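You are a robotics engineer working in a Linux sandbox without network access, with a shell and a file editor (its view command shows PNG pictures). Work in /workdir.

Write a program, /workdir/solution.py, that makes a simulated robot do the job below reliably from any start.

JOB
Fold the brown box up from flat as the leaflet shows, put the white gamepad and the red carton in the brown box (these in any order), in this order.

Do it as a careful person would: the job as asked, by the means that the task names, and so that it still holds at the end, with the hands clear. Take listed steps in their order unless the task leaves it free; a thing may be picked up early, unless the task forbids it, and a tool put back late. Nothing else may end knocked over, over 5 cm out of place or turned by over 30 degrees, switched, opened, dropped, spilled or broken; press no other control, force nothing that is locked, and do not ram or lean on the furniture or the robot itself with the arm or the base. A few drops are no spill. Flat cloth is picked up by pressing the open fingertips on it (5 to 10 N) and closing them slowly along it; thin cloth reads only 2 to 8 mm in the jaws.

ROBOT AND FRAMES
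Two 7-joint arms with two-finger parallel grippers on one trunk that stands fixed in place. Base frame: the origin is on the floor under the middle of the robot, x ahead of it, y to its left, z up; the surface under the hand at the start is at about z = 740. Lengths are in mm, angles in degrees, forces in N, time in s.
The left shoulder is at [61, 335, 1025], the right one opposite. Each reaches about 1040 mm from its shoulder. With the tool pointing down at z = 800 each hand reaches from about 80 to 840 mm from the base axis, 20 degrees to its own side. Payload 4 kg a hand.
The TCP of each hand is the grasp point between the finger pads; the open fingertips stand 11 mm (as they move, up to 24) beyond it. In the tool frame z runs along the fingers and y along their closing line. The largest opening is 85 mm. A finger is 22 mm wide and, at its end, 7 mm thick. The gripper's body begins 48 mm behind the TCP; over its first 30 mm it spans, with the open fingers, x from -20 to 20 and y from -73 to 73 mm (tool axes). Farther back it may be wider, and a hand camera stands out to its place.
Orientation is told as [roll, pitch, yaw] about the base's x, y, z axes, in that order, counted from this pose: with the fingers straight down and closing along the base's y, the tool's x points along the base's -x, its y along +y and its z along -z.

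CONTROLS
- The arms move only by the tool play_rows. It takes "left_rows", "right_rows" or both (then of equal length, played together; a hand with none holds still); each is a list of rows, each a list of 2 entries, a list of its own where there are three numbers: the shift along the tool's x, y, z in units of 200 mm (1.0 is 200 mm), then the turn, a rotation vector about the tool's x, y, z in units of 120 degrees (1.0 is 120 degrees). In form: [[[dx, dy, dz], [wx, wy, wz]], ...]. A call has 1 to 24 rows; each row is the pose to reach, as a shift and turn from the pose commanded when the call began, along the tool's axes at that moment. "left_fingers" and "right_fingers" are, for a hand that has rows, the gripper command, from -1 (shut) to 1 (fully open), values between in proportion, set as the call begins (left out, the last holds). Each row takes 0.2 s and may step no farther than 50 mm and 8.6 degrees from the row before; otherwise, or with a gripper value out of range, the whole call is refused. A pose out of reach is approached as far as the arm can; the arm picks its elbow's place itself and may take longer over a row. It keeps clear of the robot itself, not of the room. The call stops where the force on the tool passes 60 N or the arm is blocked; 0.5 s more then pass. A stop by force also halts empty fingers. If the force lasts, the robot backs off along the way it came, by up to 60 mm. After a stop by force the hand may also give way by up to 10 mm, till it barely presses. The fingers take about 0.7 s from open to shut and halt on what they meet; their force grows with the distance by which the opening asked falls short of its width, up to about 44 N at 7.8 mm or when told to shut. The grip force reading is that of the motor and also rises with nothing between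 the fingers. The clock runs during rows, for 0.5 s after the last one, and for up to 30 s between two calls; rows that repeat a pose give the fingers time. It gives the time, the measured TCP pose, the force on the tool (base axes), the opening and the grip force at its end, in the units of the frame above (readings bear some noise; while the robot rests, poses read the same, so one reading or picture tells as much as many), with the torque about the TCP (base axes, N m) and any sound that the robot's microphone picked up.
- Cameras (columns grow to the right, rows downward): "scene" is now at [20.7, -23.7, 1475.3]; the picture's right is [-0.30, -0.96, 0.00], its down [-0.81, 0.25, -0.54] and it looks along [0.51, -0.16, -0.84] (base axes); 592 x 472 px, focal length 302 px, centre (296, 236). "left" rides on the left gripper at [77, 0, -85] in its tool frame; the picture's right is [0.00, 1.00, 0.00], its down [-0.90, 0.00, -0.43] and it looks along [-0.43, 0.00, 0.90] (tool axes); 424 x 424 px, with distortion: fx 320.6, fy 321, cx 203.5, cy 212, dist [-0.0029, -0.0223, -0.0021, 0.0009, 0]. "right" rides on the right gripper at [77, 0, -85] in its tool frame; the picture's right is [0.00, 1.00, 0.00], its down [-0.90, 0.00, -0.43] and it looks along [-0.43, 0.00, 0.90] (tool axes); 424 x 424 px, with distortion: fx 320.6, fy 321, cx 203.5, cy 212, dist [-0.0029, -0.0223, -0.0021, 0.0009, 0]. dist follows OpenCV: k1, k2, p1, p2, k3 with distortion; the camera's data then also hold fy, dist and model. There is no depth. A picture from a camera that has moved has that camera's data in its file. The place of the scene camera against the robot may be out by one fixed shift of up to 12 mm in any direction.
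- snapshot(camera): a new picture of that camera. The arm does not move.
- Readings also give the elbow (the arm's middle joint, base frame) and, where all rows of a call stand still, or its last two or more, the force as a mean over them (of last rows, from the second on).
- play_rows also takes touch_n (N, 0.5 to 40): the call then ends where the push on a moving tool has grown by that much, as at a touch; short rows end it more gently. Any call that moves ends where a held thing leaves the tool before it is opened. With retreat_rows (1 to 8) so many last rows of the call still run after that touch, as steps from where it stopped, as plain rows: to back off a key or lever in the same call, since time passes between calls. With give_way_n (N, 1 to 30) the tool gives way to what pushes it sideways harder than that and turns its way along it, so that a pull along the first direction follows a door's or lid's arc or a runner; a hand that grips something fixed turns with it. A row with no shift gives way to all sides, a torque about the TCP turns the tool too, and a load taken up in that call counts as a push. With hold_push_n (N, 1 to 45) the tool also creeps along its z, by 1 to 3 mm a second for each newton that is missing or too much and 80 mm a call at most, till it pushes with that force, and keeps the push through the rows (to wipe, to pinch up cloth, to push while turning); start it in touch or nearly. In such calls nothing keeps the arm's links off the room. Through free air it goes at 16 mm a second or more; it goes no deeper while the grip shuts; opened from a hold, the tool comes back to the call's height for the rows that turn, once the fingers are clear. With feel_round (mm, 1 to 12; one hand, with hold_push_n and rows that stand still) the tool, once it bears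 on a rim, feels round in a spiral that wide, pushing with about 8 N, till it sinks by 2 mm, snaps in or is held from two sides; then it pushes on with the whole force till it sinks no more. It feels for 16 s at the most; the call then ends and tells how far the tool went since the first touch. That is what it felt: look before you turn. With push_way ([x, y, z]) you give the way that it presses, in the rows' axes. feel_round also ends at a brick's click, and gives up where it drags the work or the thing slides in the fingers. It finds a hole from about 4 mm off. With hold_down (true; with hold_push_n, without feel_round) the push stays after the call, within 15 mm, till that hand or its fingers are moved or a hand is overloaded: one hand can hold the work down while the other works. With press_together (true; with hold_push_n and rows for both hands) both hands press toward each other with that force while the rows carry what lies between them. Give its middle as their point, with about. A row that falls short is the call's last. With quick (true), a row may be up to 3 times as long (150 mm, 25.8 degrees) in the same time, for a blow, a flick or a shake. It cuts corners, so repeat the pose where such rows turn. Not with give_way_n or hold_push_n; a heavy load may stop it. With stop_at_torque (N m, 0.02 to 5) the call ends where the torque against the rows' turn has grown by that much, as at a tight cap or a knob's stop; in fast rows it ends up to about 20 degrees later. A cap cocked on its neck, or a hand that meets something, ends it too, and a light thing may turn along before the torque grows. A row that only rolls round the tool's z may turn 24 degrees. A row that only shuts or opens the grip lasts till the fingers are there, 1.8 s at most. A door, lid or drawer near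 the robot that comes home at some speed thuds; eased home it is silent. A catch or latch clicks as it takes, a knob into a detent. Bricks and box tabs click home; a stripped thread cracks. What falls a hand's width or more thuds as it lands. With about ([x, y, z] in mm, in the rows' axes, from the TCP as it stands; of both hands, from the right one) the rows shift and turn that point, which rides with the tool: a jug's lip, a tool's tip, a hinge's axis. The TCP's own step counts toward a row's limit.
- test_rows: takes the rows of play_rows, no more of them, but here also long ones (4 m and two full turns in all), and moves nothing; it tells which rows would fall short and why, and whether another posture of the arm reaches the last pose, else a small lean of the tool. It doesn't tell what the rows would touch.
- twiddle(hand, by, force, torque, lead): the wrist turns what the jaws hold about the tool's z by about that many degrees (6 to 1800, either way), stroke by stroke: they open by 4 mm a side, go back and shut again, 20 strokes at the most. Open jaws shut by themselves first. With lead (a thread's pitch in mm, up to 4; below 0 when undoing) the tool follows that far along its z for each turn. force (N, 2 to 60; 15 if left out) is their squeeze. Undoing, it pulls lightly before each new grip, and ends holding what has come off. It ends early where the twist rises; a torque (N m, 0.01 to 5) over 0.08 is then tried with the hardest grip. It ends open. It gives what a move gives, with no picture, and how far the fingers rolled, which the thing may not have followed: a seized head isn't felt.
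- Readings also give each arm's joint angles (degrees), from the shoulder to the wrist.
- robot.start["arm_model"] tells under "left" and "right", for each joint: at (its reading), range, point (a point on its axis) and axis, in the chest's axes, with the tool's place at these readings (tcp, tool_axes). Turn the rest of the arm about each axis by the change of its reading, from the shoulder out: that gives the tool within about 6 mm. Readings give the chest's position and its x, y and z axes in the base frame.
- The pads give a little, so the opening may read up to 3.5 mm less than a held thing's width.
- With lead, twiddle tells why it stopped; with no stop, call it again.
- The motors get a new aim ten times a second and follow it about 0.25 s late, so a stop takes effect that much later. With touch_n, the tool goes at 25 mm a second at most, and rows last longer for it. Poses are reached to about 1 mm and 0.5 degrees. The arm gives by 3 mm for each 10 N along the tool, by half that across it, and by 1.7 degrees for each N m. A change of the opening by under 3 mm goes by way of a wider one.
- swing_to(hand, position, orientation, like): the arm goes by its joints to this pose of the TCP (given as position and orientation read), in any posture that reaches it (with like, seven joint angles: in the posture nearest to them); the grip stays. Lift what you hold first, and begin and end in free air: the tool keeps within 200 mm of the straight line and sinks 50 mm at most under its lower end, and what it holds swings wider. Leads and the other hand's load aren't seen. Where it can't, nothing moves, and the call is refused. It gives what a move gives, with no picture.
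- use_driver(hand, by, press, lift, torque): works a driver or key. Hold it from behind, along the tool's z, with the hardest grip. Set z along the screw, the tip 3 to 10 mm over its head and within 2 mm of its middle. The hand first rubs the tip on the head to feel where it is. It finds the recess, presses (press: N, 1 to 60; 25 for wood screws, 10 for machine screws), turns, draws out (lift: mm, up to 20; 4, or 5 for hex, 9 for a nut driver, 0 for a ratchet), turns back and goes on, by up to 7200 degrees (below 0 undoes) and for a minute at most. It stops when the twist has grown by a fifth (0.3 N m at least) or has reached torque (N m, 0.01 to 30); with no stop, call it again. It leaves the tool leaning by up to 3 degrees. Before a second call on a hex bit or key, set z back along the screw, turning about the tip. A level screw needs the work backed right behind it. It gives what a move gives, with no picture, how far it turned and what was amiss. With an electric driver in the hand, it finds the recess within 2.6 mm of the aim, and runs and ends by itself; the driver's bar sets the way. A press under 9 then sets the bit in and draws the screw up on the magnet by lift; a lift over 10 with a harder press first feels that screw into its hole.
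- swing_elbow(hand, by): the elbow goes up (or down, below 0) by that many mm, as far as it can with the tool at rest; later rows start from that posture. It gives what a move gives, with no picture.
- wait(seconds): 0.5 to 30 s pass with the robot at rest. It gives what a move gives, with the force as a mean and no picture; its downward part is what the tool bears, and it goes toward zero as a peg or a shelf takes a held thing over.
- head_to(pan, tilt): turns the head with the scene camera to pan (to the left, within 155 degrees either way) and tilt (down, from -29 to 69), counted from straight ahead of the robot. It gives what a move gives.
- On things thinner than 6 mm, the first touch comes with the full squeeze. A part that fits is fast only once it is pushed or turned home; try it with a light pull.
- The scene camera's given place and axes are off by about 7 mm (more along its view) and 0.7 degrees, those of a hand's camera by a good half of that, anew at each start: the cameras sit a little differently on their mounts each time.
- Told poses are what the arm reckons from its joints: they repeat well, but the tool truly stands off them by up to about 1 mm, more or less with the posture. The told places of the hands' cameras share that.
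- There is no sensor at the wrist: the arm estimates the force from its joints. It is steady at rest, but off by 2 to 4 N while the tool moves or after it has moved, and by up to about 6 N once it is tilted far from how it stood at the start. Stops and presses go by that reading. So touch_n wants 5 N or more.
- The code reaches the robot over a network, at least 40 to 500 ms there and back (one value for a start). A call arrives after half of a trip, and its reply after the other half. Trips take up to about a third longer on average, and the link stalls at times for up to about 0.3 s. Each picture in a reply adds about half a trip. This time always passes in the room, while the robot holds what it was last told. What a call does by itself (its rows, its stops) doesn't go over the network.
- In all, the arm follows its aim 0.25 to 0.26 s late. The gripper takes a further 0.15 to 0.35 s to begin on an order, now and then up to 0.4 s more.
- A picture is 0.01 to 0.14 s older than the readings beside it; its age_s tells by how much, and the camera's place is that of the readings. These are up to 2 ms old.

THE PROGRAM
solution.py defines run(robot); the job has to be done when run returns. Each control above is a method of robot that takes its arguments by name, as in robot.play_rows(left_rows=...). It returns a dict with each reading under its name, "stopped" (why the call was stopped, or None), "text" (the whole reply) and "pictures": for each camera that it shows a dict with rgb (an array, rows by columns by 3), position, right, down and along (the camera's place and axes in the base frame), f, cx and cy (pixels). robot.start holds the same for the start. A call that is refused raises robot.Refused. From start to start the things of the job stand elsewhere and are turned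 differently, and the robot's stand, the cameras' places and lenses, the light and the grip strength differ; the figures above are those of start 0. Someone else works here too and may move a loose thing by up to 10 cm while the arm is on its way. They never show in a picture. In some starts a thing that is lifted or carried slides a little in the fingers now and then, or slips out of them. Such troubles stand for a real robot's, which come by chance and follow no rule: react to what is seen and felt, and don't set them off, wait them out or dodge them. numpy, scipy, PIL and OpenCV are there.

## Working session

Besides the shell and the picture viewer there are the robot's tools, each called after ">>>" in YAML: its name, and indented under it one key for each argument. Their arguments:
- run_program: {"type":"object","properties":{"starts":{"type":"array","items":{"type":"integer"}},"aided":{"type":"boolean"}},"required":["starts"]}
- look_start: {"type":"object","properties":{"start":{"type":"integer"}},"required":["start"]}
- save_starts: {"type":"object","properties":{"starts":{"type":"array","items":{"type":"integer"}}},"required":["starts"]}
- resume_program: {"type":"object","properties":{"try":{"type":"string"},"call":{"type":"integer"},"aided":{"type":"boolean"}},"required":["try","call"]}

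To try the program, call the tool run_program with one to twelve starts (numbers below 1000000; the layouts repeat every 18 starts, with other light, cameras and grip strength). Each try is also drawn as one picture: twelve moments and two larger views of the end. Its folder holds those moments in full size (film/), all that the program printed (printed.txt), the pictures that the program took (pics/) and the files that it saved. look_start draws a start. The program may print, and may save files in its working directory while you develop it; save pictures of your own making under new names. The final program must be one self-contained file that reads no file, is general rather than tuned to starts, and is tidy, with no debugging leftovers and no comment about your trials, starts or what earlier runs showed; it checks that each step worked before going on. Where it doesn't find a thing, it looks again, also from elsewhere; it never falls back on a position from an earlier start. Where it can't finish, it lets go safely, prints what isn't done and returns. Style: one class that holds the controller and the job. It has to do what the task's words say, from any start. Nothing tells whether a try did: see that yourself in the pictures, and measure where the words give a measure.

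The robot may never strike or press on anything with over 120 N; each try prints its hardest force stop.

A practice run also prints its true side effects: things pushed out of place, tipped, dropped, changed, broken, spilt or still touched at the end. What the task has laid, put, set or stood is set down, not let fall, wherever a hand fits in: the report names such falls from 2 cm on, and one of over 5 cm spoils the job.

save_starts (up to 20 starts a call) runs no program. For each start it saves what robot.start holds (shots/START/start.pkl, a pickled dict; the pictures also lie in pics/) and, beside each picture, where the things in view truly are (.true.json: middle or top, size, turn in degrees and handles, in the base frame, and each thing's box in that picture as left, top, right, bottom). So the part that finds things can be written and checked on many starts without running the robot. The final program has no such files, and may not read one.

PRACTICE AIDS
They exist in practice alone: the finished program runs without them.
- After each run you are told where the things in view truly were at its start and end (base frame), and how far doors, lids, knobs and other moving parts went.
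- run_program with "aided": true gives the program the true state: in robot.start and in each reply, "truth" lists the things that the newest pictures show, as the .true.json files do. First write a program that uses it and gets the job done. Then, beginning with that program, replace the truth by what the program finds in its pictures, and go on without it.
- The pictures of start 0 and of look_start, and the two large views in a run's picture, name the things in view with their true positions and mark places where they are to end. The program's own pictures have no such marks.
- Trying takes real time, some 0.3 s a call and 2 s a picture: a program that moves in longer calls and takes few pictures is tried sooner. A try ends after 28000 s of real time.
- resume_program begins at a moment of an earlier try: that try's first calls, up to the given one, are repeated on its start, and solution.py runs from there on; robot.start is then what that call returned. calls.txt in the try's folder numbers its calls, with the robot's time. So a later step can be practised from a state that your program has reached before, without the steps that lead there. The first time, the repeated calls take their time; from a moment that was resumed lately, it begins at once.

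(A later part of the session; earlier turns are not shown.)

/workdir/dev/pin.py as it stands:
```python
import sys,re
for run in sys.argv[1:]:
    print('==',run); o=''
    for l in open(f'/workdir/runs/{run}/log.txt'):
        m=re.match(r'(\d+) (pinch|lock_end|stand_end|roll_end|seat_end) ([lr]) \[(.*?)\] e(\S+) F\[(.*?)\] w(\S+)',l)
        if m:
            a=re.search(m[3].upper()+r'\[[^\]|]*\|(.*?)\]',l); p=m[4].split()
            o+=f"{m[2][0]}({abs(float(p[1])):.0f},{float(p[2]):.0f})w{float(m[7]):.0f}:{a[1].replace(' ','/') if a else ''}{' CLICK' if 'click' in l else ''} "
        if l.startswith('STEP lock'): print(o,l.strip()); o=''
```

```bash
cd /workdir; f() { sed 's/ q3 .* el-\?[0-9]*//; s/w0.0 //; s/  */ /g; s/F[0-9]* N[0-9]* //; s/\[[0-9 ]*|/[/g'; }; for s in 41 40; do awk '/STEP lock_end/{n++} n==1' runs/030_start$s/log.txt | grep "^[0-9]* meet_edge\|^[0-9]* raise_end\|STEP raise\|^[0-9]* press" | f | sed 's/L\[[0-9 ]*\]//' | awk '$2=="meet_edge"{k++; if(k%4==1||k%4==2) next} {print}' | cut -c1-120 | head -24; echo; done; python3 dev/pin.py 030_start40 030_start47 | sed 's/s([0-9,]*)w[0-9]*:[0-9/]* //g; s/([0-9,]*)//g' | cut -c1-330
```

```text
442 press l [ 1.7 -35.9 4.4] e17.5 F[-6.9 6.1 25.9]  R[91 94] [ 0.3 -3.2 0.2]
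443 press l [ 1.7 -35.9 4.5] e28.1 F[-0.1 3.5 35.6]  R[91 94] [ 0.3 -3.2 0.2]
444 press l [ 1.8 -35.9 4.5] e28.1 F[-0.1 3.4 35.6]  R[91 94] [ 0.3 -3.2 0.2]
460 meet_edge r [ -73.3 -200.9 1.8] e0.0 F[ 1.1 -0.7 2.1]  R[91 94] [1.3 0.4 0.1]
461 meet_edge r [ -73. -200.7 1.3] e4.8 F[-3.7 -1.5 1.1]  R[91 94] [1.3 0.4 0.1]
467 raise_end r [ -85.3 -165.9 68.5] e0.2 F[ 2. -0.2 2.4]  R[4 0 1] [2.2 0.7 0.1]
STEP raise_end (-1, 0) False t471
483 meet_edge r [ -73.9 -200.6 1.7] e0.0 F[0.3 1. 3.3]  R[4 0 0] [ 1.5 -0.2 -0.3]
484 meet_edge r [ -73.4 -200.5 1.3] e4.6 F[-5.1 -1.9 2.9]  R[4 0 0] [ 1.5 -0.2 -0.3]
491 raise_end r [ -86.3 -165.7 68.1] e0.6 F[3.4 0.5 2. ]  R[11 1 0] [2.5 0.1 0.7]
STEP raise_end (-1, 1) False t495
507 meet_edge r [ -74.7 -199.8 1.6] e0.0 F[2.2 0.5 1.3]  R[8 0 0] [ 1.5 0.3 -0.3]
508 meet_edge r [ -74. -200. 0.9] e4.4 F[-4.8 -0.1 0.4]  R[8 0 0] [ 1.5 0.3 -0.3]
515 raise_end r [ -86.8 -166.4 68. ] e0.7 F[1. 0.6 1.7]  R[12 1 1] [ 1.7 -0.7 0.7]
STEP raise_end (-1, 2) False t519
524 press l [ 2.2 -36. 4.2] e17.4 F[-7.7 7.7 27.3]  R[12 1 1] [ 2.6 -0. -0.1]
525 press l [ 2.3 -36.1 4.3] e26.7 F[-9.3 6.7 39. ]  R[12 1 1] [ 2.6 -0. -0.1]
526 press l [ 2.2 -36. 4.3] e28.0 F[-6.3 1.4 37.2]  R[12 1 1] [ 2.6 -0. -0.1]
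527 press l [ 2.2 -36. 4.3] e28.0 F[-6.3 1.3 37.2]  R[12 1 1] [ 2.6 -0. -0.1]
548 meet_edge r [ 75.5 -200.8 0.9] e0.0 F[2.2 0.8 1.7]  R[8 -1 0] [ 2.3 -0.4 -0.1]
549 meet_edge r [ 75.2 -200.3 1.6] e4.7 F[ 9. -4.4 2.8]  R[9 -1 0] [ 2.3 -0.4 -0.1]
556 raise_end r [ 87.4 -165.6 67.5] e0.6 F[-0.2 -1.8 0.9]  R[38 1 1] [ 2.3 -0.4 -1.1]
STEP raise_end (-1, 3) True t568
574 press l [ 1.5 39.4 4.2] e17.3 F[-8.4 4.7 30.2]  R[38 1 1] [ 1.3 -0.1 -0.1]

488 press l [ 2.4 -35.7 3.4] e16.6 F[-5.1 3.8 21.8]  R[90 92] [2.6 0.2 0.3]
489 press l [ 2.3 -35.8 3.4] e27.9 F[-1.4 2. 31.3]  R[90 92] [2.6 0.2 0.3]
490 press l [ 2.3 -35.8 3.4] e27.9 F[-1.4 2. 31.3]  R[90 92] [2.6 0.2 0.3]
504 meet_edge r [ -73.1 -200.6 0.1] e0.0 F[-0.6 -0.1 0.2]  R[90 92] [1.2 1.3 0.4]
505 meet_edge r [ -71.5 -200.5 0.2] e3.4 F[-7.4 -1.4 2.2]  R[90 92] [2.2 1.5 0.4]
512 raise_end r [ -84.1 -165.8 67.3] e0.3 F[ 0.9 -1. 0.4]  R[7 0 1] [3.2 1.6 1.4]
STEP raise_end (-1, 0) False t515
526 meet_edge r [ -72.4 -200.1 -0.4] e0.0 F[-1.4 -0.4 1.5]  R[6 -1 0] [1.7 1.2 0.1]
527 meet_edge r [ -71.9 -200.2 -0.1] e4.6 F[-6.3 -1. 1.1]  R[7 -1 0] [1.7 1.2 0.1]
534 raise_end r [ -85.1 -166.4 67.9] e1.0 F[ 1.3 -1. 1.2]  R[37 1 1] [2.8 0.4 1.1]
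STEP raise_end (-1, 1) True t537
543 press l [ 1.5 39.8 3.3] e16.4 F[-8.6 1. 23.4]  R[36 1 1] [1.8 0.8 0.1]
544 press l [ 1.6 39.7 3.2] e27.9 F[-7.5 1.1 36.5]  R[36 1 1] [1.8 0.8 0.1]
545 press l [ 1.7 39.7 3.2] e28.0 F[-1.8 0.3 33.3]  R[36 1 1] [1.8 0.8 0.1]
546 press l [ 1.7 39.6 3.2] e28.1 F[-1.7 0.2 33.3]  R[36 1 1] [1.8 0.8 0.1]

== 030_start40
pw50:89/88/11 pw46:90/99/12 pw38:90/100/31 pw29:90/100/49 pw35:90/99/50 pw13:89/73/100 pw22:89/73/100 pw9:90/70/110 pw9:90/70/110 pw14:90/77/102 pw40:90/77/102 lw40:90/77/102 lw0:90/78/102 lw0:90/86/93 CLICK  STEP lock_end (1, 0) True t468
pw50:90/85/11 pw45:89/98/14 pw38:89/98/27 pw38:89/98/35 pw29:89/98/53 pw34:89/98/54 pw10:90/70/109 pw19:90/69/110 pw9:90/69/111 pw9:90/69/111 pw16:90/69/109 pw40:90/69/109 lw40:90/69/109 lw0:90/69/109 lw0:90/69/109  STEP lock_end (-1, 0) False t586
pw38:90/69/109 pw29:90/69/109 pw34:90/69/109 pw9:90/69/111 pw9:90/69/111 pw16:90/76/103 pw40:90/76/103 lw40:90/76/103 lw0:90/76/103 lw0:90/85/94 CLICK  STEP lock_end (-1, 1) True t609
== 030_start47
pw50:90/88/11 pw46:90/98/15 pw38:90/100/34 pw28:90/99/51 pw35:90/99/52 pw12:90/70/106 pw21:90/70/107 pw9:90/69/111 pw9:90/70/110 pw15:90/76/103 pw40:90/77/102 lw40:90/77/102 lw0:90/77/102 lw0:90/87/92 CLICK  STEP lock_end (1, 0) True t596
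pw50:89/88/11 pw46:90/98/14 pw38:90/98/35 pw29:90/98/51 pw34:89/98/52 pw10:90/70/109 pw20:90/69/110 pw9:90/69/111 pw9:90/69/111 pw15:90/76/103 pw40:90/76/103 lw40:90/77/103 lw0:90/77/102 lw0:90/89/90 CLICK  STEP lock_end (-1, 0) True t709
```

```bash
cd /workdir; f() { sed 's/ q3 .* el-\?[0-9]*//; s/w0.0 //; s/  */ /g; s/F[0-9]* N[0-9]* L\[[^]]*\] R\[[^]]*\]//g'; }; awk '/STEP put_in/{n++} n==1' runs/030_start46/log.txt | grep -v "swing\|survey" | f | cut -c1-170 | head -9; echo; grep -h '!' runs/030_*/log.txt | awk -F'!' '{split($1,a," "); print a[2],substr($2,1,75)}' | sed 's/[0-9]\+/#/g' | sort | uniq -c | sort -rn | head; grep -B3 -A3 "60 N\|force on\|blocked" runs/030_start47/log.txt | f | cut -c1-200 | head -12
```

```text
STEP put_in ('white gamepad', 0) True t557
 ITEM 31 red carton [ 583.6 -301.1 43.7] s0.96 ([564.0, -289.0, 755.0], -141.0, 0)
560 travel:pick r [-35.3 0.1 219.6] e0.4 F[-1.1 1.9 -1.1] w85.3  [0.9 3.7 0.4]
563 travel:pick r [ 196.4 -177. 144.2] e0.9 F[-2.6 1.3 -0.2] w85.3  [0.9 3.7 0.4]
 ITEM 32 red carton [ 563.6 -290.2 38.2] s0.87 ([564.0, -289.0, 755.0], -141.0, 0)
565 travel:pick r [ 174.7 -169.1 77.8] e1.0 F[-1.3 0.2 -0.7] w85.3  [0.9 3.7 0.4]
568 lower r [ 174.5 -168.6 8.3] e0.6 F[-1.7 1.1 2.2] w85.3  [0.9 3.7 0.4]
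570 pick r [ 174.7 -168.5 8.7] e0.5 F[-1.7 0.7 3.1] w60.0  [0.9 3.7 0.4]
572 carry r [ 128.4 -142.3 100.9] e0.0 F[-1. 3.5 0.3] w48.1  [0.9 3.7 0.4] !stopped in row 9 (right hand): the held thing left the tool; the commanded pose is now the mea

     10 lock_end heard: click, click
      2 pinch heard: click, click
      1 pinch stopped in row # (right hand): the held thing left the tool; the commanded 
      1 pinch stopped in row # (left hand): the held thing left the tool; the commanded p
      1 carry stopped in row # (right hand): the held thing left the tool; the commanded 
      1 bend_wall stopped in row # (left hand): the force on the tool passed its limit at # 
151 meet_edge r [-140. -50.7 1. ] e0.0 F[ 0.8 0.2 -0.3] F0 N0 [-0.2 0.4 0. ]
152 meet_edge r [-140. -50.1 0. ] e5.1 F[-5.7 0.7 1.3] F0 N0 [-0.2 0.4 0. ]
155 bend_wall r [-145.7 -49.5 5.3] e0.9 F[0.6 1.7 0.2] F0 N11 [1.8 0.7 1. ]
157 bend_wall r [-124.1 -51.6 28.6] e0.0 F[0.6 0.5 0.4] F0 N17 [7.8 0.7 3. ] !stopped in row 5 (left hand): the force on the tool passed its limit at 60 N (the readings are from after the 
159 travel:survey r [-125.2 -51.1 140.8] e1.4 F[ 1.4 0.4 -0.7] w74.8 F0 N17 [7.8 0.7 3. ]
162 swing:survey r [ -35.7 -109.3 219.7] e1.0 F[ 0. 0.5 -0.8] w84.8 F0 N17 [7.8 0.7 3. ]
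162 travel:survey r [ -35.7 -109.3 219.7] e1.0 F[ 0. 0.5 -0.8] w84.8 F0 N17 [7.8 0.7 3. ]
```

```bash
cd /workdir; ls dev; wc -l dev/p?_*.py; cat dev/p0_head.py
```

```text
aid.py
base.py
ed.py
exp.py
kin.py
lk.py
mk.sh
mock.py
mont.py
old
p0_head.py
p1_vision.py
p2_move.py
p3_look.py
p4_fold.py
p5_items.py
pin.py
rect.py
run_final.py
run_fold.py
sum.sh
t1.py
v029
  149 dev/p0_head.py
  208 dev/p1_vision.py
  155 dev/p2_move.py
   72 dev/p3_look.py
  257 dev/p4_fold.py
  156 dev/p5_items.py
  997 total
"""Fold the flat brown box up, then put the white gamepad and the red carton into it.

Box frame: the origin is on the table under the middle of the base, x runs across the box (away
from the robot) and y along it (to the left). A side is +1 or -1: sx picks a long wall, sy picks
an end of the box, and also the hand on that side (+1 is the left one).

Each long wall has an ear at either end. Each end is an outer wall, a narrow strip and an inner
wall: it rises, rolls over the two ears and locks with its tabs in the base.

An aim is a hand's pose as six numbers: the place of the shut fingertips, the heading of the hand
camera (degrees from straight ahead) and the level part of the unit vector from tips to wrist.
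"""
import math

import cv2
import numpy as np
from scipy.optimize import least_squares
from scipy.spatial.transform import Rotation

LEFT, RIGHT = SIDES = (1, -1)
HANDS = {LEFT: "left", RIGHT: "right"}
CORNERS = ((1, 1), (1, -1), (-1, -1), (-1, 1))
UP = np.array([0, 0, 1.0, 0, 0, 0])

TABLE = 740.0
TIP = 24.2                  # shut fingertips beyond the TCP
PAD_X, PAD_Y = 11.0, 7.0    # half width and thickness of a fingertip

CARD = 2.5
HINGE_Z = 1.3
HALF_X, HALF_Y = 66.5, 108.3    # hinges of the long walls and of the ends
EAR_Y = 104.8                   # hinges of the ears
ROOM_Y = 100.0                  # half the inside length of the finished box
WALL, OUTER, STRIP, INNER = 61.5, 63.0, 6.7, 58.5
EAR = ((2.5, 0), (2.5, 57.7), (6, 61.2), (43.5, 61.2), (56, 37.2), (59, 0))    # (up, out from the hinge)

GAMEPAD, CARTON = "white gamepad", "red carton"
SIZES = {GAMEPAD: (125.0, 52.0, 21.0), CARTON: (60.0, 34.0, 31.0)}


# -------------------------------------------------------------------- geometry

def cos(degrees):
    return math.cos(math.radians(degrees))


def sin(degrees):
    return math.sin(math.radians(degrees))


def turn(degrees):
    """Rotation about the vertical."""
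    return np.array([[cos(degrees), -sin(degrees), 0], [sin(degrees), cos(degrees), 0], [0, 0, 1]])


def wrap(degrees, period=360.0):
    return (degrees + period / 2) % period - period / 2


def tilt(lean):
    """The least rotation that takes the vertical to the unit vector with this level part."""
    size = math.hypot(*lean)
    scale = math.asin(size) / size if size > 1e-9 else 1.0
    return Rotation.from_rotvec([-lean[1] * scale, lean[0] * scale, 0]).as_matrix()


def tool_pose(aim):
    """TCP position and tool axes of an aim."""
    axes = tilt(aim[4:]) @ turn(aim[3]) @ np.diag([1.0, -1.0, -1.0])
    return aim[:3] - TIP * axes[:, 2], axes


def joint_angles(arm, place, axes, ideal):
    """Joint angles near the ideal ones with which an arm's tool has this pose (in the chest's frame)."""
    points, (low, high) = np.array(arm["point"]), np.transpose(arm["range"])

    def misses(angles):
        turns = Rotation.from_rotvec(arm["axis"] * (angles - arm["at"])[:, None], degrees=True).as_matrix()
        tcp, frame = arm["tcp"], np.transpose(arm["tool_axes"])
        for point, rotation in zip(points[::-1], turns[::-1]):
            tcp, frame = point + rotation @ (tcp - point), rotation @ frame
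        return np.r_[tcp - place, 300 * (frame - axes).ravel(), (angles - ideal) * [0, 0, 0.03, 0, 0.01, 0, 0]]

    low, high = low + 2, high - 2
    return least_squares(misses, np.clip(ideal, low, high), bounds=(low, high), max_nfev=40).x


def shortfall(width):
    """How far the fingertips at this opening stay behind the shut ones."""
    return TIP + 33 - math.sqrt(57.5 ** 2 - (width / 2 - 5.5) ** 2)


def to_base(thing, points):
    """Points in the frame of a thing (x, y, yaw) that lies on the table, in the base frame."""
    return np.asarray(points, float) @ turn(thing["yaw"]).T + [thing["x"], thing["y"], TABLE]


def to_thing(thing, point):
    return (np.asarray(point[:3], float) - [thing["x"], thing["y"], TABLE]) @ turn(thing["yaw"])


def moved(one, other):
    """About how far (mm) two poses of a thing are apart."""
    return math.hypot(one["x"] - other["x"], one["y"] - other["y"]) + abs(wrap(one["yaw"] - other["yaw"], 180))


def wall_point(sx, angle, up, y, inward=0.0):
    """A point on a long wall, or off its inner face, in the box frame."""
    return (sx * (HALF_X + up * cos(angle) + (HINGE_Z - inward) * sin(angle)), y,
            HINGE_Z + up * sin(angle) + (HINGE_Z + inward) * cos(angle))


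def ear_outline(sx, sy, wall, angle):
    return [wall_point(sx, wall, up, sy * (EAR_Y + out * cos(angle)), out * sin(angle)) for up, out in EAR]


def end_point(rise, roll, along, off=0.0):
    """(distance from the box's middle, height) of a point on an end's inner wall, or off its back."""
    return (HALF_Y + OUTER * cos(rise) + STRIP * cos(rise + roll / 2)
            + along * cos(rise + roll) + off * sin(rise + roll),
            HINGE_Z + OUTER * sin(rise) + STRIP * sin(rise + roll / 2)
            + along * sin(rise + roll) - off * cos(rise + roll))


def box_panels(box):
    """The panels of the box, folded as far as its angles say, as polygons in the base frame."""
    panels = [[(sx * HALF_X, sy * HALF_Y, CARD) for sx, sy in CORNERS]]
    for sx in SIDES:
        wall = box["wall", sx]
        panels.append([wall_point(sx, wall, WALL * (top > 0), sy * (EAR_Y + HINGE_Z)) for top, sy in CORNERS])
        panels += [ear_outline(sx, sy, wall, box["ear", sx, sy]) for sy in SIDES]
    for sy in SIDES:
        rise, roll = box["rise", sy], box["roll", sy]
        foot, top = (HALF_Y, HINGE_Z), end_point(rise, 0, -STRIP)
        bend, edge = end_point(rise, roll, 0), end_point(rise, roll, INNER)
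        for lines in (((foot, HALF_X), (top, HALF_X)), ((top, 62.5), (bend, 62.5)), ((bend, 62.5), (edge, 60.0))):
            panels.append([(sx * half, sy * (u + HINGE_Z * sin(rise)), z + HINGE_Z)
                           for line, sx in CORNERS for (u, z), half in [lines[line > 0]]])
    return [to_base(box, panel) for panel in panels]


def block_panels(thing):
    """The top and the sides of a block-shaped thing."""
    length, breadth, height = thing["size"]
    foot = to_base(thing, [(sx * length / 2, sy * breadth / 2, 0) for sx, sy in CORNERS])
    top = foot + [0, 0, height]
    return [top] + [np.array([foot[k - 1], foot[k], top[k], top[k - 1]]) for k in range(4)]
```

```bash
cd /workdir; cat dev/p4_fold.py
```

```text
    # ------------------------------------------------------- holding the box down

    def press(self, side, x, y, brace):
        """Presses shut fingers on the base, braced (N, along x) against a push to come.

        The hand leans away from the other one; on the middle line it also turns its narrow side to it."""
        above = self.at(side, (x, y, 13), side * 90 * (x == 0), (0, side * sin(22 if x else 13)))
        close_by = self.holder == side and abs(above[3] - self.aim[side][3]) < 20
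        if self.holder == side:
            self.let_go()
        else:
            self.withdraw()
        self.holder = side
        if not self.travel(side, above, 0, clear=13 if close_by else 120):
            return False
        wanted = turn(self.box["yaw"]) @ [-brace, 0, 42]
        aims = [above - 9 * UP, above - 11 * UP, above - 26 * UP]
        for _ in range(3):
            if self.play(side, aims + aims[-1:], step=6):
                return False
            missing = wanted - self.read(side, "contact_force")
            here = self.measured(side)
            give = self.aim[side][:3] - here[:3] - missing / 1.7
            aims = [np.r_[here[:3] + give * min(1, 28 / np.linalg.norm(give)), above[3:]]]
            if np.linalg.norm(aims[0] - self.aim[side]) < 3:
                break
        force = float(np.clip(self.read(side, "contact_force")[2], 15, 44))
        down = (-tool_pose(above)[1][2]).tolist()
        stopped = self.play(side, [self.aim[side]] * 2, hold_push_n=force, hold_down=True, push_way=down)
        return not stopped and abs(self.tips(side)[2] - CARD) < 6

    def let_go(self):
        """Takes the holding hand's push away without dragging the box."""
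        side, self.holder, self.stance = self.holder, None, None
        eased = np.r_[self.measured(side)[:3], self.aim[side][3:]]
        self.play(side, [eased, eased + 12 * UP], step=10)
        self.settle(side, eased + 12 * UP)

    def withdraw(self):
        """Takes the holding hand, if there is one, up and out of the box."""
        side = self.holder
        if side:
            self.let_go()
            self.travel(side, self.lookout(side))

    def hold(self, side, x, y, brace=0.0):
        """Holds the box down at a place, and checks with the other hand's camera that it is there."""
        for _ in range(5):
            if self.stance == (side, x, y, brace):
                if np.abs(self.tips(side)[:2] - [x, y]).max() < 8:
                    return
                self.withdraw()
            if self.press(side, x, y, brace):
                self.stance = (side, x, y, brace)
            else:
                self.withdraw()
            self.survey(-side)
        raise RuntimeError("the box can't be held down")

    # ----------------------------------------------------------------- folding

    def meet_edge(self, side, sx, edge, y, heading):
        """Feels for the top of flat card, then sets shut fingers against its cut edge at x = sx * edge.

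        Returns the tips' distance from the middle line and their height."""
        def at(x, z):
            return self.at(side, (sx * x, y, z), heading)

        if not self.travel(side, at(edge - 2, 12), 0) or not self.play(side, [at(edge - 2, -6)], step=3, touch_n=5):
            return None
        height = min(self.tips(side)[2], CARD + 3) - 1.8
        outside = edge + PAD_X + 7
        self.play(side, [at(edge - 2, height + 6), at(outside, height + 6)] + [at(outside, height)] * 2, step=10)
        self.play(side, [at(edge + PAD_X - 6, height)], step=2, touch_n=5)
        self.play(side, [at(min(abs(self.tips(side)[0]), edge + PAD_X + 4) - 5, height)] * 2)     # takes up the slack
        return abs(self.tips(side)[0]) + 0.5, height

    def bend_wall(self, sx, side, y):
        """Lifts a long wall by its edge, then holds it far over, so that it springs back upright."""
        heading = self.inward(side, sx, [(sx * 150, y, 0), (sx * 20, y, 0)])

        def at(x, z, aside=0):
            return self.at(side, (sx * x, y + side * aside, z), heading)

        if self.box["wall", sx] < 50:
            met = self.meet_edge(side, sx, HALF_X + WALL, y, heading)
            if met is None:
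                return
            radius = WALL - 9
            arc = [at(met[0] - WALL + radius * cos(a), met[1] + radius * sin(a)) for a in (0, 0, 8, 18, 28, 38, 50)]
            if self.play(side, arc + [at(146, 45), at(146, 20), at(146, 6)]):
                return
        elif not self.travel(side, at(146, 6), 0):
            return
        sweep = [at(HALF_X + PAD_X + 57 * cos(a), 57 * sin(a) - 10) for a in (16, 28, 42, 56, 70)]
        sweep += [at(HALF_X + PAD_X + 48 * cos(a) + HINGE_Z * sin(a), HINGE_Z + 48 * sin(a) - HINGE_Z * cos(a), 17)
                  for a in (85, 100, 115, 130, 145, 157)]
        if not self.play(side, sweep, step=15):
            self.call("wait", seconds=10)
            self.play(side, sweep[:2:-1], step=20)

    def fold_wall(self, sx, attempt):
        def drawback(site):
            side, y = site
            stretch = np.linalg.norm(to_base(self.box, (sx * 140, y, 0))[:2] - self.shoulder[side][:2])
            return 3 * self.clutter(side, sx * 146, y) + abs(stretch - 450) / 400 + abs(abs(y) - 50) / 200

        side, y = sorted(((side, side * y) for side in SIDES for y in (25, 50, 75)), key=drawback)[attempt // 3]
        self.hold(-side, -sx * 35, y - side * 70, sx * 5)
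        self.bend_wall(sx, side, y)
        self.box.update({("wall", sx): 88, ("ear", sx, LEFT): -15, ("ear", sx, RIGHT): -15})
        self.survey(side, {("wall", sx): (0, 30, 55, 65, 75, 82, 88, 96), ("ear", sx, side): (0, -15)})
        return self.box["wall", sx] > 76

    def fold_ear(self, sx, sy, attempt):
        """Swings an ear round, nearly on to its wall, so that it springs back across the end."""
        self.hold(-sy, 0, -sy * 40)
        points = [(sx * (HALF_X - 48 * sin(a)), sy * (EAR_Y + 48 * cos(a)), 26) for a in range(-62, 150, 15)]
        heading = self.inward(sy, sx, points)
        arc = [self.at(sy, point, heading) for point in points]
        if self.travel(sy, arc[0], 0) and not self.play(sy, arc):
            self.call("wait", seconds=3 + 2 * attempt)
            self.play(sy, arc[:-8:-1])
        self.box["ear", sx, sy] = 92
        self.survey(sy, {("ear", sx, sy): (-15, 92), ("wall", sx): (70, 79, 88)})
        self.box["ear", sx, sy] = ear_angle(self.views[sy], self.box, sx, sy)
        return self.box["ear", sx, sy] > 70

    def square_wall(self, sx, side, attempt):
        """Nudges a long wall in until its ears stand on the base; else they are too high for the ends."""
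        self.hold(-side, 0, -side * 40)
        deepest = -4 - attempt
        points = [(sx * (HALF_X + HINGE_Z + PAD_X + out), side * 45, 42) for out in (28, deepest, deepest, deepest, 12)]
        heading = self.inward(side, sx, points)
        path = [self.at(side, point, heading) for point in points]
        if self.travel(side, path[0], 0):
            self.play(side, path, step=8)
        self.box["wall", sx] = 88
        self.survey(side, {("wall", sx): (70, 79, 88)})
        return self.box["wall", sx] > 85 - attempt

    def raise_end(self, sy, attempt):
        """Bends an end up by its side edge, so that it stays high enough to be pushed from behind."""
        if self.box["rise", sy] > 22:
            return True
        start = end_point(0, 0, 22)[0]
        sx = sorted((-1, 1), key=lambda sx: self.clutter(sy, sx * 84, sy * start))[attempt // 3]
        self.hold(-sy, 0, sy * 35, sx * 7)
        heading = self.inward(sy, sx, [(sx * 75, sy * start, 0), (sx * 75, sy * HALF_Y, 0)])
        met = self.meet_edge(sy, sx, 61.5, sy * start, heading)

        def at(rise, out, under):
            u, z = end_point(rise, 0, 22 - 4 * min(1, rise / 30), under)
            return self.at(sy, (sx * (met[0] + out), sy * u, max(z - HINGE_Z, 0) + met[1]), heading)

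        if met is not None:
            first = [at(a, -6 - a / 15, 0) for a in (0, 0, 4, 10, 18, 27, 36, 36)]
            lower_hold = [at(36, 10, 0), at(6, 10, 9), at(6, 10, 9)]
            second = [at(a, -6 - a / 30, 9) for a in (6, 6, 15, 27, 40, 53, 66, 78, 86, 86, 86, 86, 70, 55)]
            self.play(sy, first + lower_hold + second + [at(55, 12, 9)])
        self.survey(sy, {("rise", sy): range(0, 60, 7)})
        return self.box["rise", sy] > 22

    def straddle(self, sy, u, z, width=0.0, slant=0.0):
        """The aim that puts the inner fingertip u from the box's middle at height z, the hand slanting inward."""
        return self.at(sy, (0, sy * (u + width / 2), z - shortfall(width) + width / 2 * sin(slant)),
                       lean=(0, -sy * sin(slant)))

    def stand_end(self, sy):
        """Pushes a raised end upright and its inner wall level, ending with a finger on either side."""
        rises = np.linspace(min(self.box["rise", sy], 50) - 6, 90, 7)
        if self.box["roll", sy] > 60:       # bent already: the outer finger pushes, the inner one passes over
            push = [self.at(sy, (0, sy * (HALF_Y + 66 * cos(a) - 43), 50 * sin(a) - 2), lean=(0, sy * 0.26))
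                    for a in rises]
            return self.travel(sy, push[0], 85) and not self.play(sy, push, step=10)
        edge = [end_point(a, 0, INNER) for a in rises]
        push = [self.straddle(sy, u + PAD_Y + 1, max(z - 22, 7)) for u, z in [np.add(edge[0], (6, 0))] + edge]
        over = [self.straddle(sy, *end_point(90, roll, 41, off), 50) for roll, off in [(45, 6)] * 3 + [(70, 4), (90, 1.3)]]
        return self.travel(sy, push[0], 0) and not self.play(sy, push, step=15) and not self.play(sy, over, 50, step=8)

    def pinch(self, sy, aims, width):
        """Moves the straddling fingers and sets their opening; returns the opening reached."""
        for _ in range(2):      # card that slides in the fingers ends a call early
            if not self.play(sy, aims, width, step=6):
                break
        return self.read(sy, "grip_width")

    def roll_end(self, sy, rolls):
        """Rolls the inner wall down over the ears, until its tabs come near the base."""
        for roll in rolls:
            u, z = end_point(90, roll, 42, HINGE_Z)
            width = min(HALF_Y + 3 - u, 50)
            self.pinch(sy, [self.straddle(sy, u, z, width)] * 3, width)

    def seat_end(self, sy):
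        """Pinches an end's two walls together and draws the inner one down; tells whether they closed.

        The tabs jam on the base on their way. So each pinch begins aslant and ends upright, which lifts them."""
        shut, width = self.straddle(sy, HALF_Y - 7, 32, 9), 25.0
        for _ in range(12):
            slant = min(width - 7, 8)
            self.pinch(sy, [self.straddle(sy, HALF_Y - width, 32 - width * sin(slant), width + 9, slant)] * 2, width + 9)
            aslant = self.straddle(sy, HALF_Y + 3 - width, 32 - width * sin(slant), width + slant / 2, slant)
            width = self.pinch(sy, [aslant] * 3 + [(aslant + shut) / 2, shut, shut], 3)
            if width < 10.3:
                break
        if width < 13:
            self.pinch(sy, [shut - 7 * UP] * 2, 3)
            self.pinch(sy, [shut - 8 * UP] * 2, 15)
        self.pinch(sy, [self.straddle(sy, HALF_Y - 22, 28, 40)] * 2, 40)
        return width < 13

    def lock_end(self, sy, attempt):
        """Rolls an end in, and presses on its top until the tabs are heard to click home."""
        standing = self.box["rise", sy] > 80
        if not standing:
            self.insist(self.raise_end, sy)
            for sx in SIDES:
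                if attempt or self.box["wall", sx] < 84:
                    self.insist(self.square_wall, sx, sy)
        self.hold(-sy, 0, -sy * 40)
        if standing:
            ready = self.travel(sy, self.straddle(sy, HALF_Y - 40, 70, 50), 50)
        else:
            self.clicks = 0
            ready = self.stand_end(sy)
        if ready:
            self.roll_end(sy, (140, 155) if standing else (105, 120, 140, 155))
            above = self.at(sy, (0, sy * (HALF_Y - 7), OUTER + 12))
            if self.seat_end(sy) and not self.play(sy, [above]) and not self.play(sy, [above], 0):
                self.play(sy, [above - (21 + attempt) * UP] * 8 + [above], step=5)
        self.box.update({("rise", sy): 90, ("roll", sy): 180})
        self.survey(sy, {("rise", sy): range(34, 91, 7), ("roll", sy): (0, 50, 105, 180)})
        return self.box["rise", sy] > 80 and self.clicks > 0

    @staticmethod
    def insist(step, *part):
        """Repeats a step until it is seen to have worked."""
        if not any(step(*part, attempt) for attempt in range(5)):
            raise RuntimeError(f"the step '{step.__name__.replace('_', ' ')}' keeps failing")

    def fold_box(self):
        """Long walls up, ears in, ends up and over, as on the leaflet."""
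        self.find_blank()
        for sx in (-1, 1):
            self.insist(self.fold_wall, sx)
        for sy in (-self.holder, self.holder):
            for sx in SIDES:
                self.insist(self.fold_ear, sx, sy)
        for sx in SIDES:
            self.insist(self.square_wall, sx, sy)
        for sy in (sy, -sy):
            self.insist(self.lock_end, sy)
        self.withdraw()
        self.park(LEFT)
        self.folded = True
```

```bash
cd /workdir; cat dev/p2_move.py; cat dev/p3_look.py
```

```text
class BoxJob:
    """The controller and the job. A step that can't be done raises RuntimeError."""

    def __init__(self, robot):
        self.robot = robot
        self.reading = robot.start
        self.arms = {side: robot.start["arm_model"][hand] for side, hand in HANDS.items()}
        self.chest = np.array(robot.start["chest position"], float)
        self.shoulder = {side: self.chest + self.arms[side]["point"][1] for side in SIDES}
        self.aim = {side: self.measured(side) for side in SIDES}
        self.mounts = {camera: np.zeros(6) for camera in ("scene", "left", "right")}
        self.views = {}         # each hand's last picture of the box
        self.holder = None      # the hand that holds the box down
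        self.stance = None      # where and how it does so
        self.carried = None     # the aim at which the thing in the right hand was picked up
        self.clicks = 0
        self.folded = False
        self.packed = {}        # the things last seen in the box
        self.box = {(part, side): 0.0 for part in ("wall", "rise", "roll") for side in SIDES}
        self.box.update({("ear", sx, sy): 0.0 for sx, sy in CORNERS})

    # ------------------------------------------------------------------ moving

    def call(self, control, **arguments):
        """Uses one of the robot's controls; returns why it was stopped, if it was."""
        self.reading = {**self.reading, **getattr(self.robot, control)(**arguments)}
        self.clicks += self.reading["text"].count("click")
        return self.reading["stopped"]

    def read(self, side, name):
        return np.array(self.reading[f"{HANDS[side]}_{name}"], float)

    def measured(self, side):
        """The aim at which a hand is read to stand."""
        axes = Rotation.from_euler("xyz", self.read(side, "orientation"), degrees=True).as_matrix()
        axes = axes @ np.diag([-1.0, 1.0, -1.0])
        lean = -axes[:2, 2]
        ahead = tilt(lean).T @ axes[:, 0]
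        tips = self.read(side, "position") + TIP * axes[:, 2]
        heading = self.bearing(side, tips) - side * self.read(side, "joint angles")[6]
        return np.r_[tips, heading + wrap(math.degrees(math.atan2(ahead[1], ahead[0])) - heading), lean]

    def bearing(self, side, point):
        """The direction in which a point lies from a shoulder."""
        return math.degrees(math.atan2(point[1] - self.shoulder[side][1], point[0] - self.shoulder[side][0]))

    def tips(self, side):
        """Where a hand's shut fingertips are, in the box frame."""
        return to_thing(self.box, self.measured(side))

    def play(self, side, aims, width=None, step=40.0, **options):
        """Moves a hand through aims in straight lines; returns why it was stopped, if it was."""
        path = [self.aim[side]]
        for aim in aims:
            change = aim - path[-1]
            angle = abs(change[3]) / (2 if options.get("quick") else 1) + 65 * np.linalg.norm(change[4:])
            count = max(1, math.ceil(max(np.linalg.norm(change[:3]) / step, angle / 8)))
            path += [aim - change * (1 - k / count) for k in range(1, count + 1)]
        if width is not None:
            options[f"{HANDS[side]}_fingers"] = float(np.clip(width / 42.5 - 1, -1, 1))
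        for first in range(1, len(path), 24):
            part = path[first:first + 24]
            origin, axes = tool_pose(self.aim[side])
            options[f"{HANDS[side]}_rows"] = [
                [(axes.T @ (place - origin) / 200).tolist(),
                 (Rotation.from_matrix(axes.T @ frame).as_rotvec(degrees=True) / 120).tolist()]
                for place, frame in map(tool_pose, part)]
            if self.call("play_rows", **options):
                self.aim[side] = self.measured(side)
                return self.reading["stopped"]
            self.aim[side] = part[-1]
        return None

    def swing(self, side, aim):
        """Goes to an aim by the joints, ending with the elbow up: long rows would let it stray out sideways."""
        place, axes = tool_pose(aim)
        bearing = self.bearing(side, aim)
        like = joint_angles(self.arms[side], place - self.chest, axes,
                            [-side * bearing, 30, 12, 90, 0, 60, side * (bearing - aim[3])])
        orientation = Rotation.from_matrix(axes @ np.diag([-1.0, 1.0, -1.0])).as_euler("xyz", degrees=True)
        try:
            stopped = self.call("swing_to", hand=HANDS[side], position=place.tolist(),
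                                orientation=orientation.tolist(), like=like.tolist())
        except self.robot.Refused:
            return False
        self.aim[side] = self.measured(side) if stopped else aim
        return not stopped

    def settle(self, side, aim):
        """Makes good what a hand stands off its aim, unless something is in its way."""
        for _ in range(3):
            error = self.measured(side) - aim
            if np.linalg.norm(error[:3]) < 3 and abs(error[3]) < 1.5 and np.linalg.norm(error[4:]) < 0.03:
                return True
            self.aim[side] = self.measured(side)
            if np.linalg.norm(self.read(side, "contact_force")) > 10 or self.play(side, [aim, aim]):
                break
        return False

    def travel(self, side, aim, width=None, clear=140.0):
        """Goes up to a clear height over the table, across, and down to an aim in free air."""
        up, over = (self.raised(side, end, TABLE + clear) for end in (self.aim[side], aim))
        path = [up, over, over, aim, aim]
        if np.linalg.norm((over - up)[:3]) + 3 * abs(over[3] - up[3]) > 90:
            if (width is not None or self.aim[side][2] < up[2]) and self.play(side, [up], width, quick=True):
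                return False
            aside = self.reach(side, over[:3] + [0, side * 40, 60], over[3], over[4:])
            if not (self.swing(side, over) or self.swing(side, aside)):
                return False
            path = [] if np.allclose(self.aim[side], aim) else [over, aim, aim]
        return not self.play(side, path, width, quick=True) and self.settle(side, aim)

    def raised(self, side, aim, height):
        """An aim, taken up to at least this height."""
        return aim if aim[2] >= height else self.reach(side, (aim[0], aim[1], height), aim[3], aim[4:])

    def reach(self, side, tips, heading, lean=(0.0, 0.0)):
        """An aim, leant as far as it takes to keep the wrist in easy reach and not far out to the side."""
        hand, shoulder, tips = 334.0, self.shoulder[side], np.asarray(tips, float)
        wrist = tips[:2] + hand * np.asarray(lean)
        wrist[1] = side * min(side * wrist[1], max(side * shoulder[1], side * tips[1] - 20))
        for _ in range(2):
            rise = tips[2] + math.sqrt(max(hand ** 2 - np.sum((wrist - tips[:2]) ** 2), 0)) - shoulder[2]
            out = wrist - shoulder[:2]
            span = np.linalg.norm(out)
            wanted = np.clip(math.hypot(span, rise), 280.0, 718.0)
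            wrist = shoulder[:2] + out / span * math.sqrt(wanted ** 2 - rise ** 2)
        if np.linalg.norm(wrist - tips[:2]) > 0.8 * hand:
            raise RuntimeError("it is out of reach")
        return np.r_[tips, heading, (wrist - tips[:2]) / hand]

    def at(self, side, point, heading=0.0, lean=(0.0, 0.0)):
        """An aim given in the box frame."""
        yaw = self.box["yaw"]
        return self.reach(side, to_base(self.box, point), yaw + heading, turn(yaw)[:2, :2] @ lean)

    def inward(self, side, sx, points):
        """A heading (box frame) that keeps the camera over the box while the tips pass these points."""
        if sx < 0:
            return 0.0
        bearings = [self.bearing(side, point) - self.box["yaw"] for point in to_base(self.box, points)]
        left, right = min(180.0, min(bearings) + 166), max(-180.0, max(bearings) - 166)
        own, other = (left, right) if side == LEFT else (right, left)
        return own if 180 - abs(own) < 3 * (180 - abs(other)) else other

    def take_posture(self, side):
        """Brings a hand over the table, with its camera to the front."""
        aims = (np.array([x, side * y, TABLE + 260, 0, 0, 0], float) for x, y in ((450, 220), (400, 280), (500, 160)))
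        if not any(self.swing(side, aim) and self.settle(side, aim) for aim in aims):
            raise RuntimeError(f"the {HANDS[side]} arm can't take up its working posture")

    def park(self, side):
        """Takes a hand away from the work, and out of the head camera's view of it."""
        self.travel(side, np.array([440.0, side * 310.0, TABLE + 280, 0, 0, 0]), clear=200)

    # ----------------------------------------------------------------- looking

    def look(self, camera):
        self.call("snapshot", camera=camera)
        picture = self.reading["pictures"][camera]
        return remounted({**picture, **colour_maps(picture["rgb"])}, self.mounts[camera])

    def glances(self, pan):
        """Pictures of the table: from the head, then from the right hand at one place after another."""
        self.call("head_to", pan=pan, tilt=55)
        yield self.look("scene")
        for x, y in ((440, -310), (620, -310), (560, -60), (380, -60)):
            self.travel(RIGHT, self.reach(RIGHT, (x, y, TABLE + 290), 0, (-0.2, 0)), 85)
            yield self.look("right")
            yield self.look("scene")

    def lookout(self, side):
        """The aim from which a hand's camera looks straight down: on its end, or into the finished box."""
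        return self.at(side, (-35, 0 if self.folded else side * 110, 220), lean=(-sin(20), 0))

    def find_blank(self):
        """Finds the flat box, and sets both hand cameras right by views of it from two directions."""
        for picture in self.glances(-5):
            found = match(picture, "brown", blank_face(self.box, 5), 5, (520, -60, TABLE), 330, range(-90, 90, 5))
            if found["score"] < 0.6:
                continue
            self.box.update(found)
            views = []
            for side, hand in HANDS.items():
                self.travel(side, self.at(side, (0, side * 150, 230), side * 80), 85)
                views.append((hand, self.look(hand)))
                self.travel(side, self.lookout(side))
                self.views[side] = self.look(hand)
                views.append((hand, self.views[side]))
            spread = {(hand, k): 2.5 if k < 3 else 0.3 for hand in HANDS.values() for k in range(6)}
            fit = fit_outline(lambda guess: [remounted(view, [guess[hand, k] for k in range(6)]) for hand, view in views],
                              "brown", box_panels, {**dict.fromkeys(spread, 0.0), **rough_box(views[-1][1], self.box, {})},
                              {**spread, "x": 10, "y": 10, "yaw": 5})
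            if fit["score"] > 0.8:
                self.mounts.update({hand: np.array([fit[hand, k] for k in range(6)]) for hand in HANDS.values()})
                self.box = {name: fit[name] for name in self.box}
                return
            for side in SIDES:
                self.park(side)
        raise RuntimeError("the flat box was not found")

    def survey(self, side, choices=None):
        """Measures the box with a hand's camera; choices holds the angles that may have changed a lot."""
        for _ in range(4):
            if np.abs(self.aim[side] - self.lookout(side)).max() > 25 or self.read(side, "grip_width") < 80:
                self.travel(side, self.lookout(side), 85)
            picture = self.views[side] = self.look(HANDS[side])
            rough = rough_box(picture, self.box, choices or {})
            near = [("wall", sx) for sx in SIDES] + [("ear", sx, side) for sx in SIDES] + [("rise", side), ("roll", side)]
            spread = {"x": 10, "y": 10, "yaw": 5, **{name: 3 for name in near if rough[name]}}
            fit = fit_outline(lambda _: [picture], "brown", box_panels, rough, spread)
            if fit["score"] < 0.55:
                self.withdraw()
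                self.park(side)
                self.box = rough_box(self.look("scene"), self.box, {})
                continue
            last, self.box = self.box, fit
            if moved(fit, last) < 25:
                return
        raise RuntimeError("the box is not seen well enough")

    def clutter(self, side, x, y):
        """How much (0 for bare table) a hand's last picture shows where its fingers would go down."""
        patch = np.dstack([*np.mgrid[x - 12:x + 16:2, y - 18:y + 19:2], np.full((14, 19), CARD)])
        colours = np.log(sample(self.views[side]["colours"], project(self.views[side], to_base(self.box, patch))) + 0.1)
        return min(max(np.ptp(colours) - 0.35, np.abs(colours).max() - 0.5, 0.0), 1.0)
```

```bash
cd /workdir; cat dev/p5_items.py; cat dev/run_final.py; cat dev/run_fold.py; cat dev/mk.sh; cat dev/sum.sh; cat dev/ed.py
```

```text
    # ----------------------------------------------------------------- packing

    def within(self, thing):
        """Tells whether a thing's middle lies between the walls of the box."""
        return (abs(to_thing(self.box, to_base(thing, (0, 0, 0)))[:2]) < (HALF_X, HALF_Y)).all()

    def look_inside(self, side, *sought):
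        """Measures the finished box and notes what lies in it; looks again from aside if it misses a thing."""
        def contents(picture):
            things = {name: spot(picture, name, self.box, 110) for name in SIZES}
            return {name: thing for name, thing in things.items() if thing and self.within(thing)}

        self.survey(side)
        sought, self.packed = {*sought, *self.packed}, contents(self.views[side])
        if sought - set(self.packed):
            self.travel(side, self.at(side, (20, side * 60, 210)))
            self.packed.update(contents(self.look(HANDS[side])))

    def grip_for(self, thing):
        """The aim and the opening that grip a thing the way it is to lie in the box."""
        length, breadth, height = thing["size"]
        width, heading = (length, thing["yaw"] + 90) if length < 70 else (breadth, thing["yaw"])
        tips = to_base(thing, (0, 0, max(height - 17, 5) - shortfall(width)))
        return self.reach(RIGHT, tips, 35 + wrap(heading - 35, 180)), width

    def lower(self, aim):
        """Lowers the right hand to an aim or to a touch; returns how far above the aim it ends."""
        for _ in range(3):
            before = self.measured(RIGHT)[2]
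            self.play(RIGHT, [aim], step=5, touch_n=6)
            after = self.measured(RIGHT)[2]
            if after - aim[2] < 9 or before - after < 4:
                break
        return after - aim[2]

    def pick(self, name):
        """Finds a thing outside the box, grips it and lifts it."""
        sightings = (spot(picture, name, {"x": 520, "y": -200}, 360) for picture in self.glances(-20))
        thing = next(filter(None, sightings), None)
        if thing is None:
            raise RuntimeError(f"the {name} was not found")
        for _ in range(2):
            self.travel(RIGHT, self.raised(RIGHT, self.grip_for(thing)[0], TABLE + 145), 85)
            last, thing = thing, spot(self.look("right"), name, thing, 120)
            if thing is None or self.within(thing):
                return False
            if moved(thing, last) < 40:
                break
        grip, width = self.grip_for(thing)
        if not self.travel(RIGHT, grip + 70 * UP, width + 24) or self.lower(grip) > 6:
            return False
        last, thing = thing, spot(self.look("right"), name, thing, 40)
        if thing is not None and moved(thing, last) > 12:
            return False
        self.play(RIGHT, [grip], width - 12)
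        if abs(self.read(RIGHT, "grip_width") - width) > 5:
            self.play(RIGHT, [grip], width + 24)
            return False
        self.carried = grip
        return True

    def carry(self, aim):
        """Takes the thing in the right hand high over an aim; tells whether it is still held there."""
        width = self.read(RIGHT, "grip_width")
        up, over = self.aim[RIGHT].copy(), aim + 90 * UP
        up[2] = over[2]
        for _ in range(3):
            stopped = self.play(RIGHT, [up, up, over, over], step=25)
            if self.read(RIGHT, "grip_width") < width - 7:
                self.carried = None
                return False
            if not stopped:
                break
            up = np.r_[self.aim[RIGHT][:2], over[2], self.aim[RIGHT][3:]]
        self.settle(RIGHT, over)
        return True

    def release(self):
        """Lets go of a thing that has been set down, opening no wider than the box allows."""
        self.play(RIGHT, [self.aim[RIGHT]], self.read(RIGHT, "grip_width") + 7)
        self.play(RIGHT, [self.aim[RIGHT] + 70 * UP], step=15)
        self.carried = None

    def put_back(self):
        """Sets the thing in the right hand, if there is one, down where it was picked up."""
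        grip = self.carried
        if grip is not None and self.carry(grip):
            self.lower(grip - 6 * UP)
            self.release()

    def berth(self, name):
        """The aim that sets the carried thing on the box's middle line, with the most room about it."""
        half = (SIZES[name][0] if name == GAMEPAD else SIZES[name][1]) / 2
        y = ROOM_Y - 14 - half
        for other in self.packed.values():
            taken = [to_thing(self.box, corner)[1] for corner in block_panels(other)[0]]
            low, high = max((-ROOM_Y, min(taken)), (max(taken), ROOM_Y), key=lambda gap: gap[1] - gap[0])
            y = np.clip((low + high) / 2, half + 4 - ROOM_Y, ROOM_Y - 4 - half)
        grip = self.carried
        way = 1 if grip[3] > self.box["yaw"] else -1
        pitch = grip[4:] @ [cos(grip[3]), sin(grip[3])]
        return self.at(RIGHT, (0, y, grip[2] - TABLE + CARD), way * 90, (0, way * pitch))

    def put_in(self, name, attempt):
        if self.pick(name):
            for allowed in (22, 22, 42):
                berth = self.berth(name)
                if not self.carry(berth):
                    break
                if self.lower(berth - 4 * UP) < allowed:
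                    self.release()
                    break
                if not self.carry(self.carried):
                    break
                self.look_inside(LEFT)
                self.park(LEFT)
            self.put_back()
        self.look_inside(RIGHT, name)
        return name in self.packed

    def pack(self):
        self.look_inside(RIGHT)
        for name in 2 * list(SIZES):
            try:
                if name not in self.packed:
                    self.insist(self.put_in, name)
            except RuntimeError as trouble:
                print(f"Left the {name} for now: {trouble}")
                self.put_back()

    # ----------------------------------------------------------------- the job

    def do(self):
        """Does the job, clears the hands and prints whatever is left undone."""
        for stage in (self.work, self.clear_hands):
            try:
                stage()
            except (RuntimeError, self.robot.Refused) as trouble:
                print("Stopped:", trouble)
        undone = ["the brown box is not folded up"] * (not self.folded)
        undone += [f"the {name} is not in the box" for name in SIZES if name not in self.packed]
        print("Not done: " + "; ".join(undone) if undone else "Done: the box is folded up and both things lie in it.")

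    def work(self):
        for side in SIDES:
            self.take_posture(side)
        self.fold_box()
        self.pack()

    def clear_hands(self):
        self.put_back()
        self.withdraw()
        for side in SIDES:
            self.park(side)


def run(robot):
    BoxJob(robot).do()
def run(robot):
    out=sys.stdout; sys.stdout=open('log.txt','w',buffering=1)
    e=Dev(robot)
    try: e.do()
    except Exception as x:
        traceback.print_exc(file=sys.stdout)
    sys.stdout=out; print(e.folded,list(e.packed))
#!/bin/bash
cd /workdir; cat dev/p?_*.py dev/aid.py - > solution.py; python3 -m py_compile solution.py
#!/bin/bash
cd /workdir; for d in runs/$1_start*; do echo "== $d el$(grep -o ' r .* el-[0-9]*' $d/log.txt | sed 's/.*el//' | sort -n | head -1) refused $(grep -c REFUSED $d/log.txt) posture $(grep -c POSTURE $d/log.txt) leant $(grep -c leant $d/log.txt): $(grep "STEP.*False" $d/log.txt | sed 's/STEP //; s/ False//' | tr '\n' ';' | cut -c1-300) $(grep "Stopped\|Error\|one:\|^Left" $d/log.txt | cut -c1-70| tr '\n' ' ')"; done
def sub(f,a,b):
    p='/workdir/dev/'+f; s=open(p).read(); assert s.count(a)==1,(f,s.count(a),a[:60]); open(p,'w').write(s.replace(a,b))
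def between(f,a,b,new):
    p='/workdir/dev/'+f; s=open(p).read(); i=s.index(a); j=s.index(b,i+1) if b else len(s); open(p,'w').write(s[:i]+new+s[j:])
```

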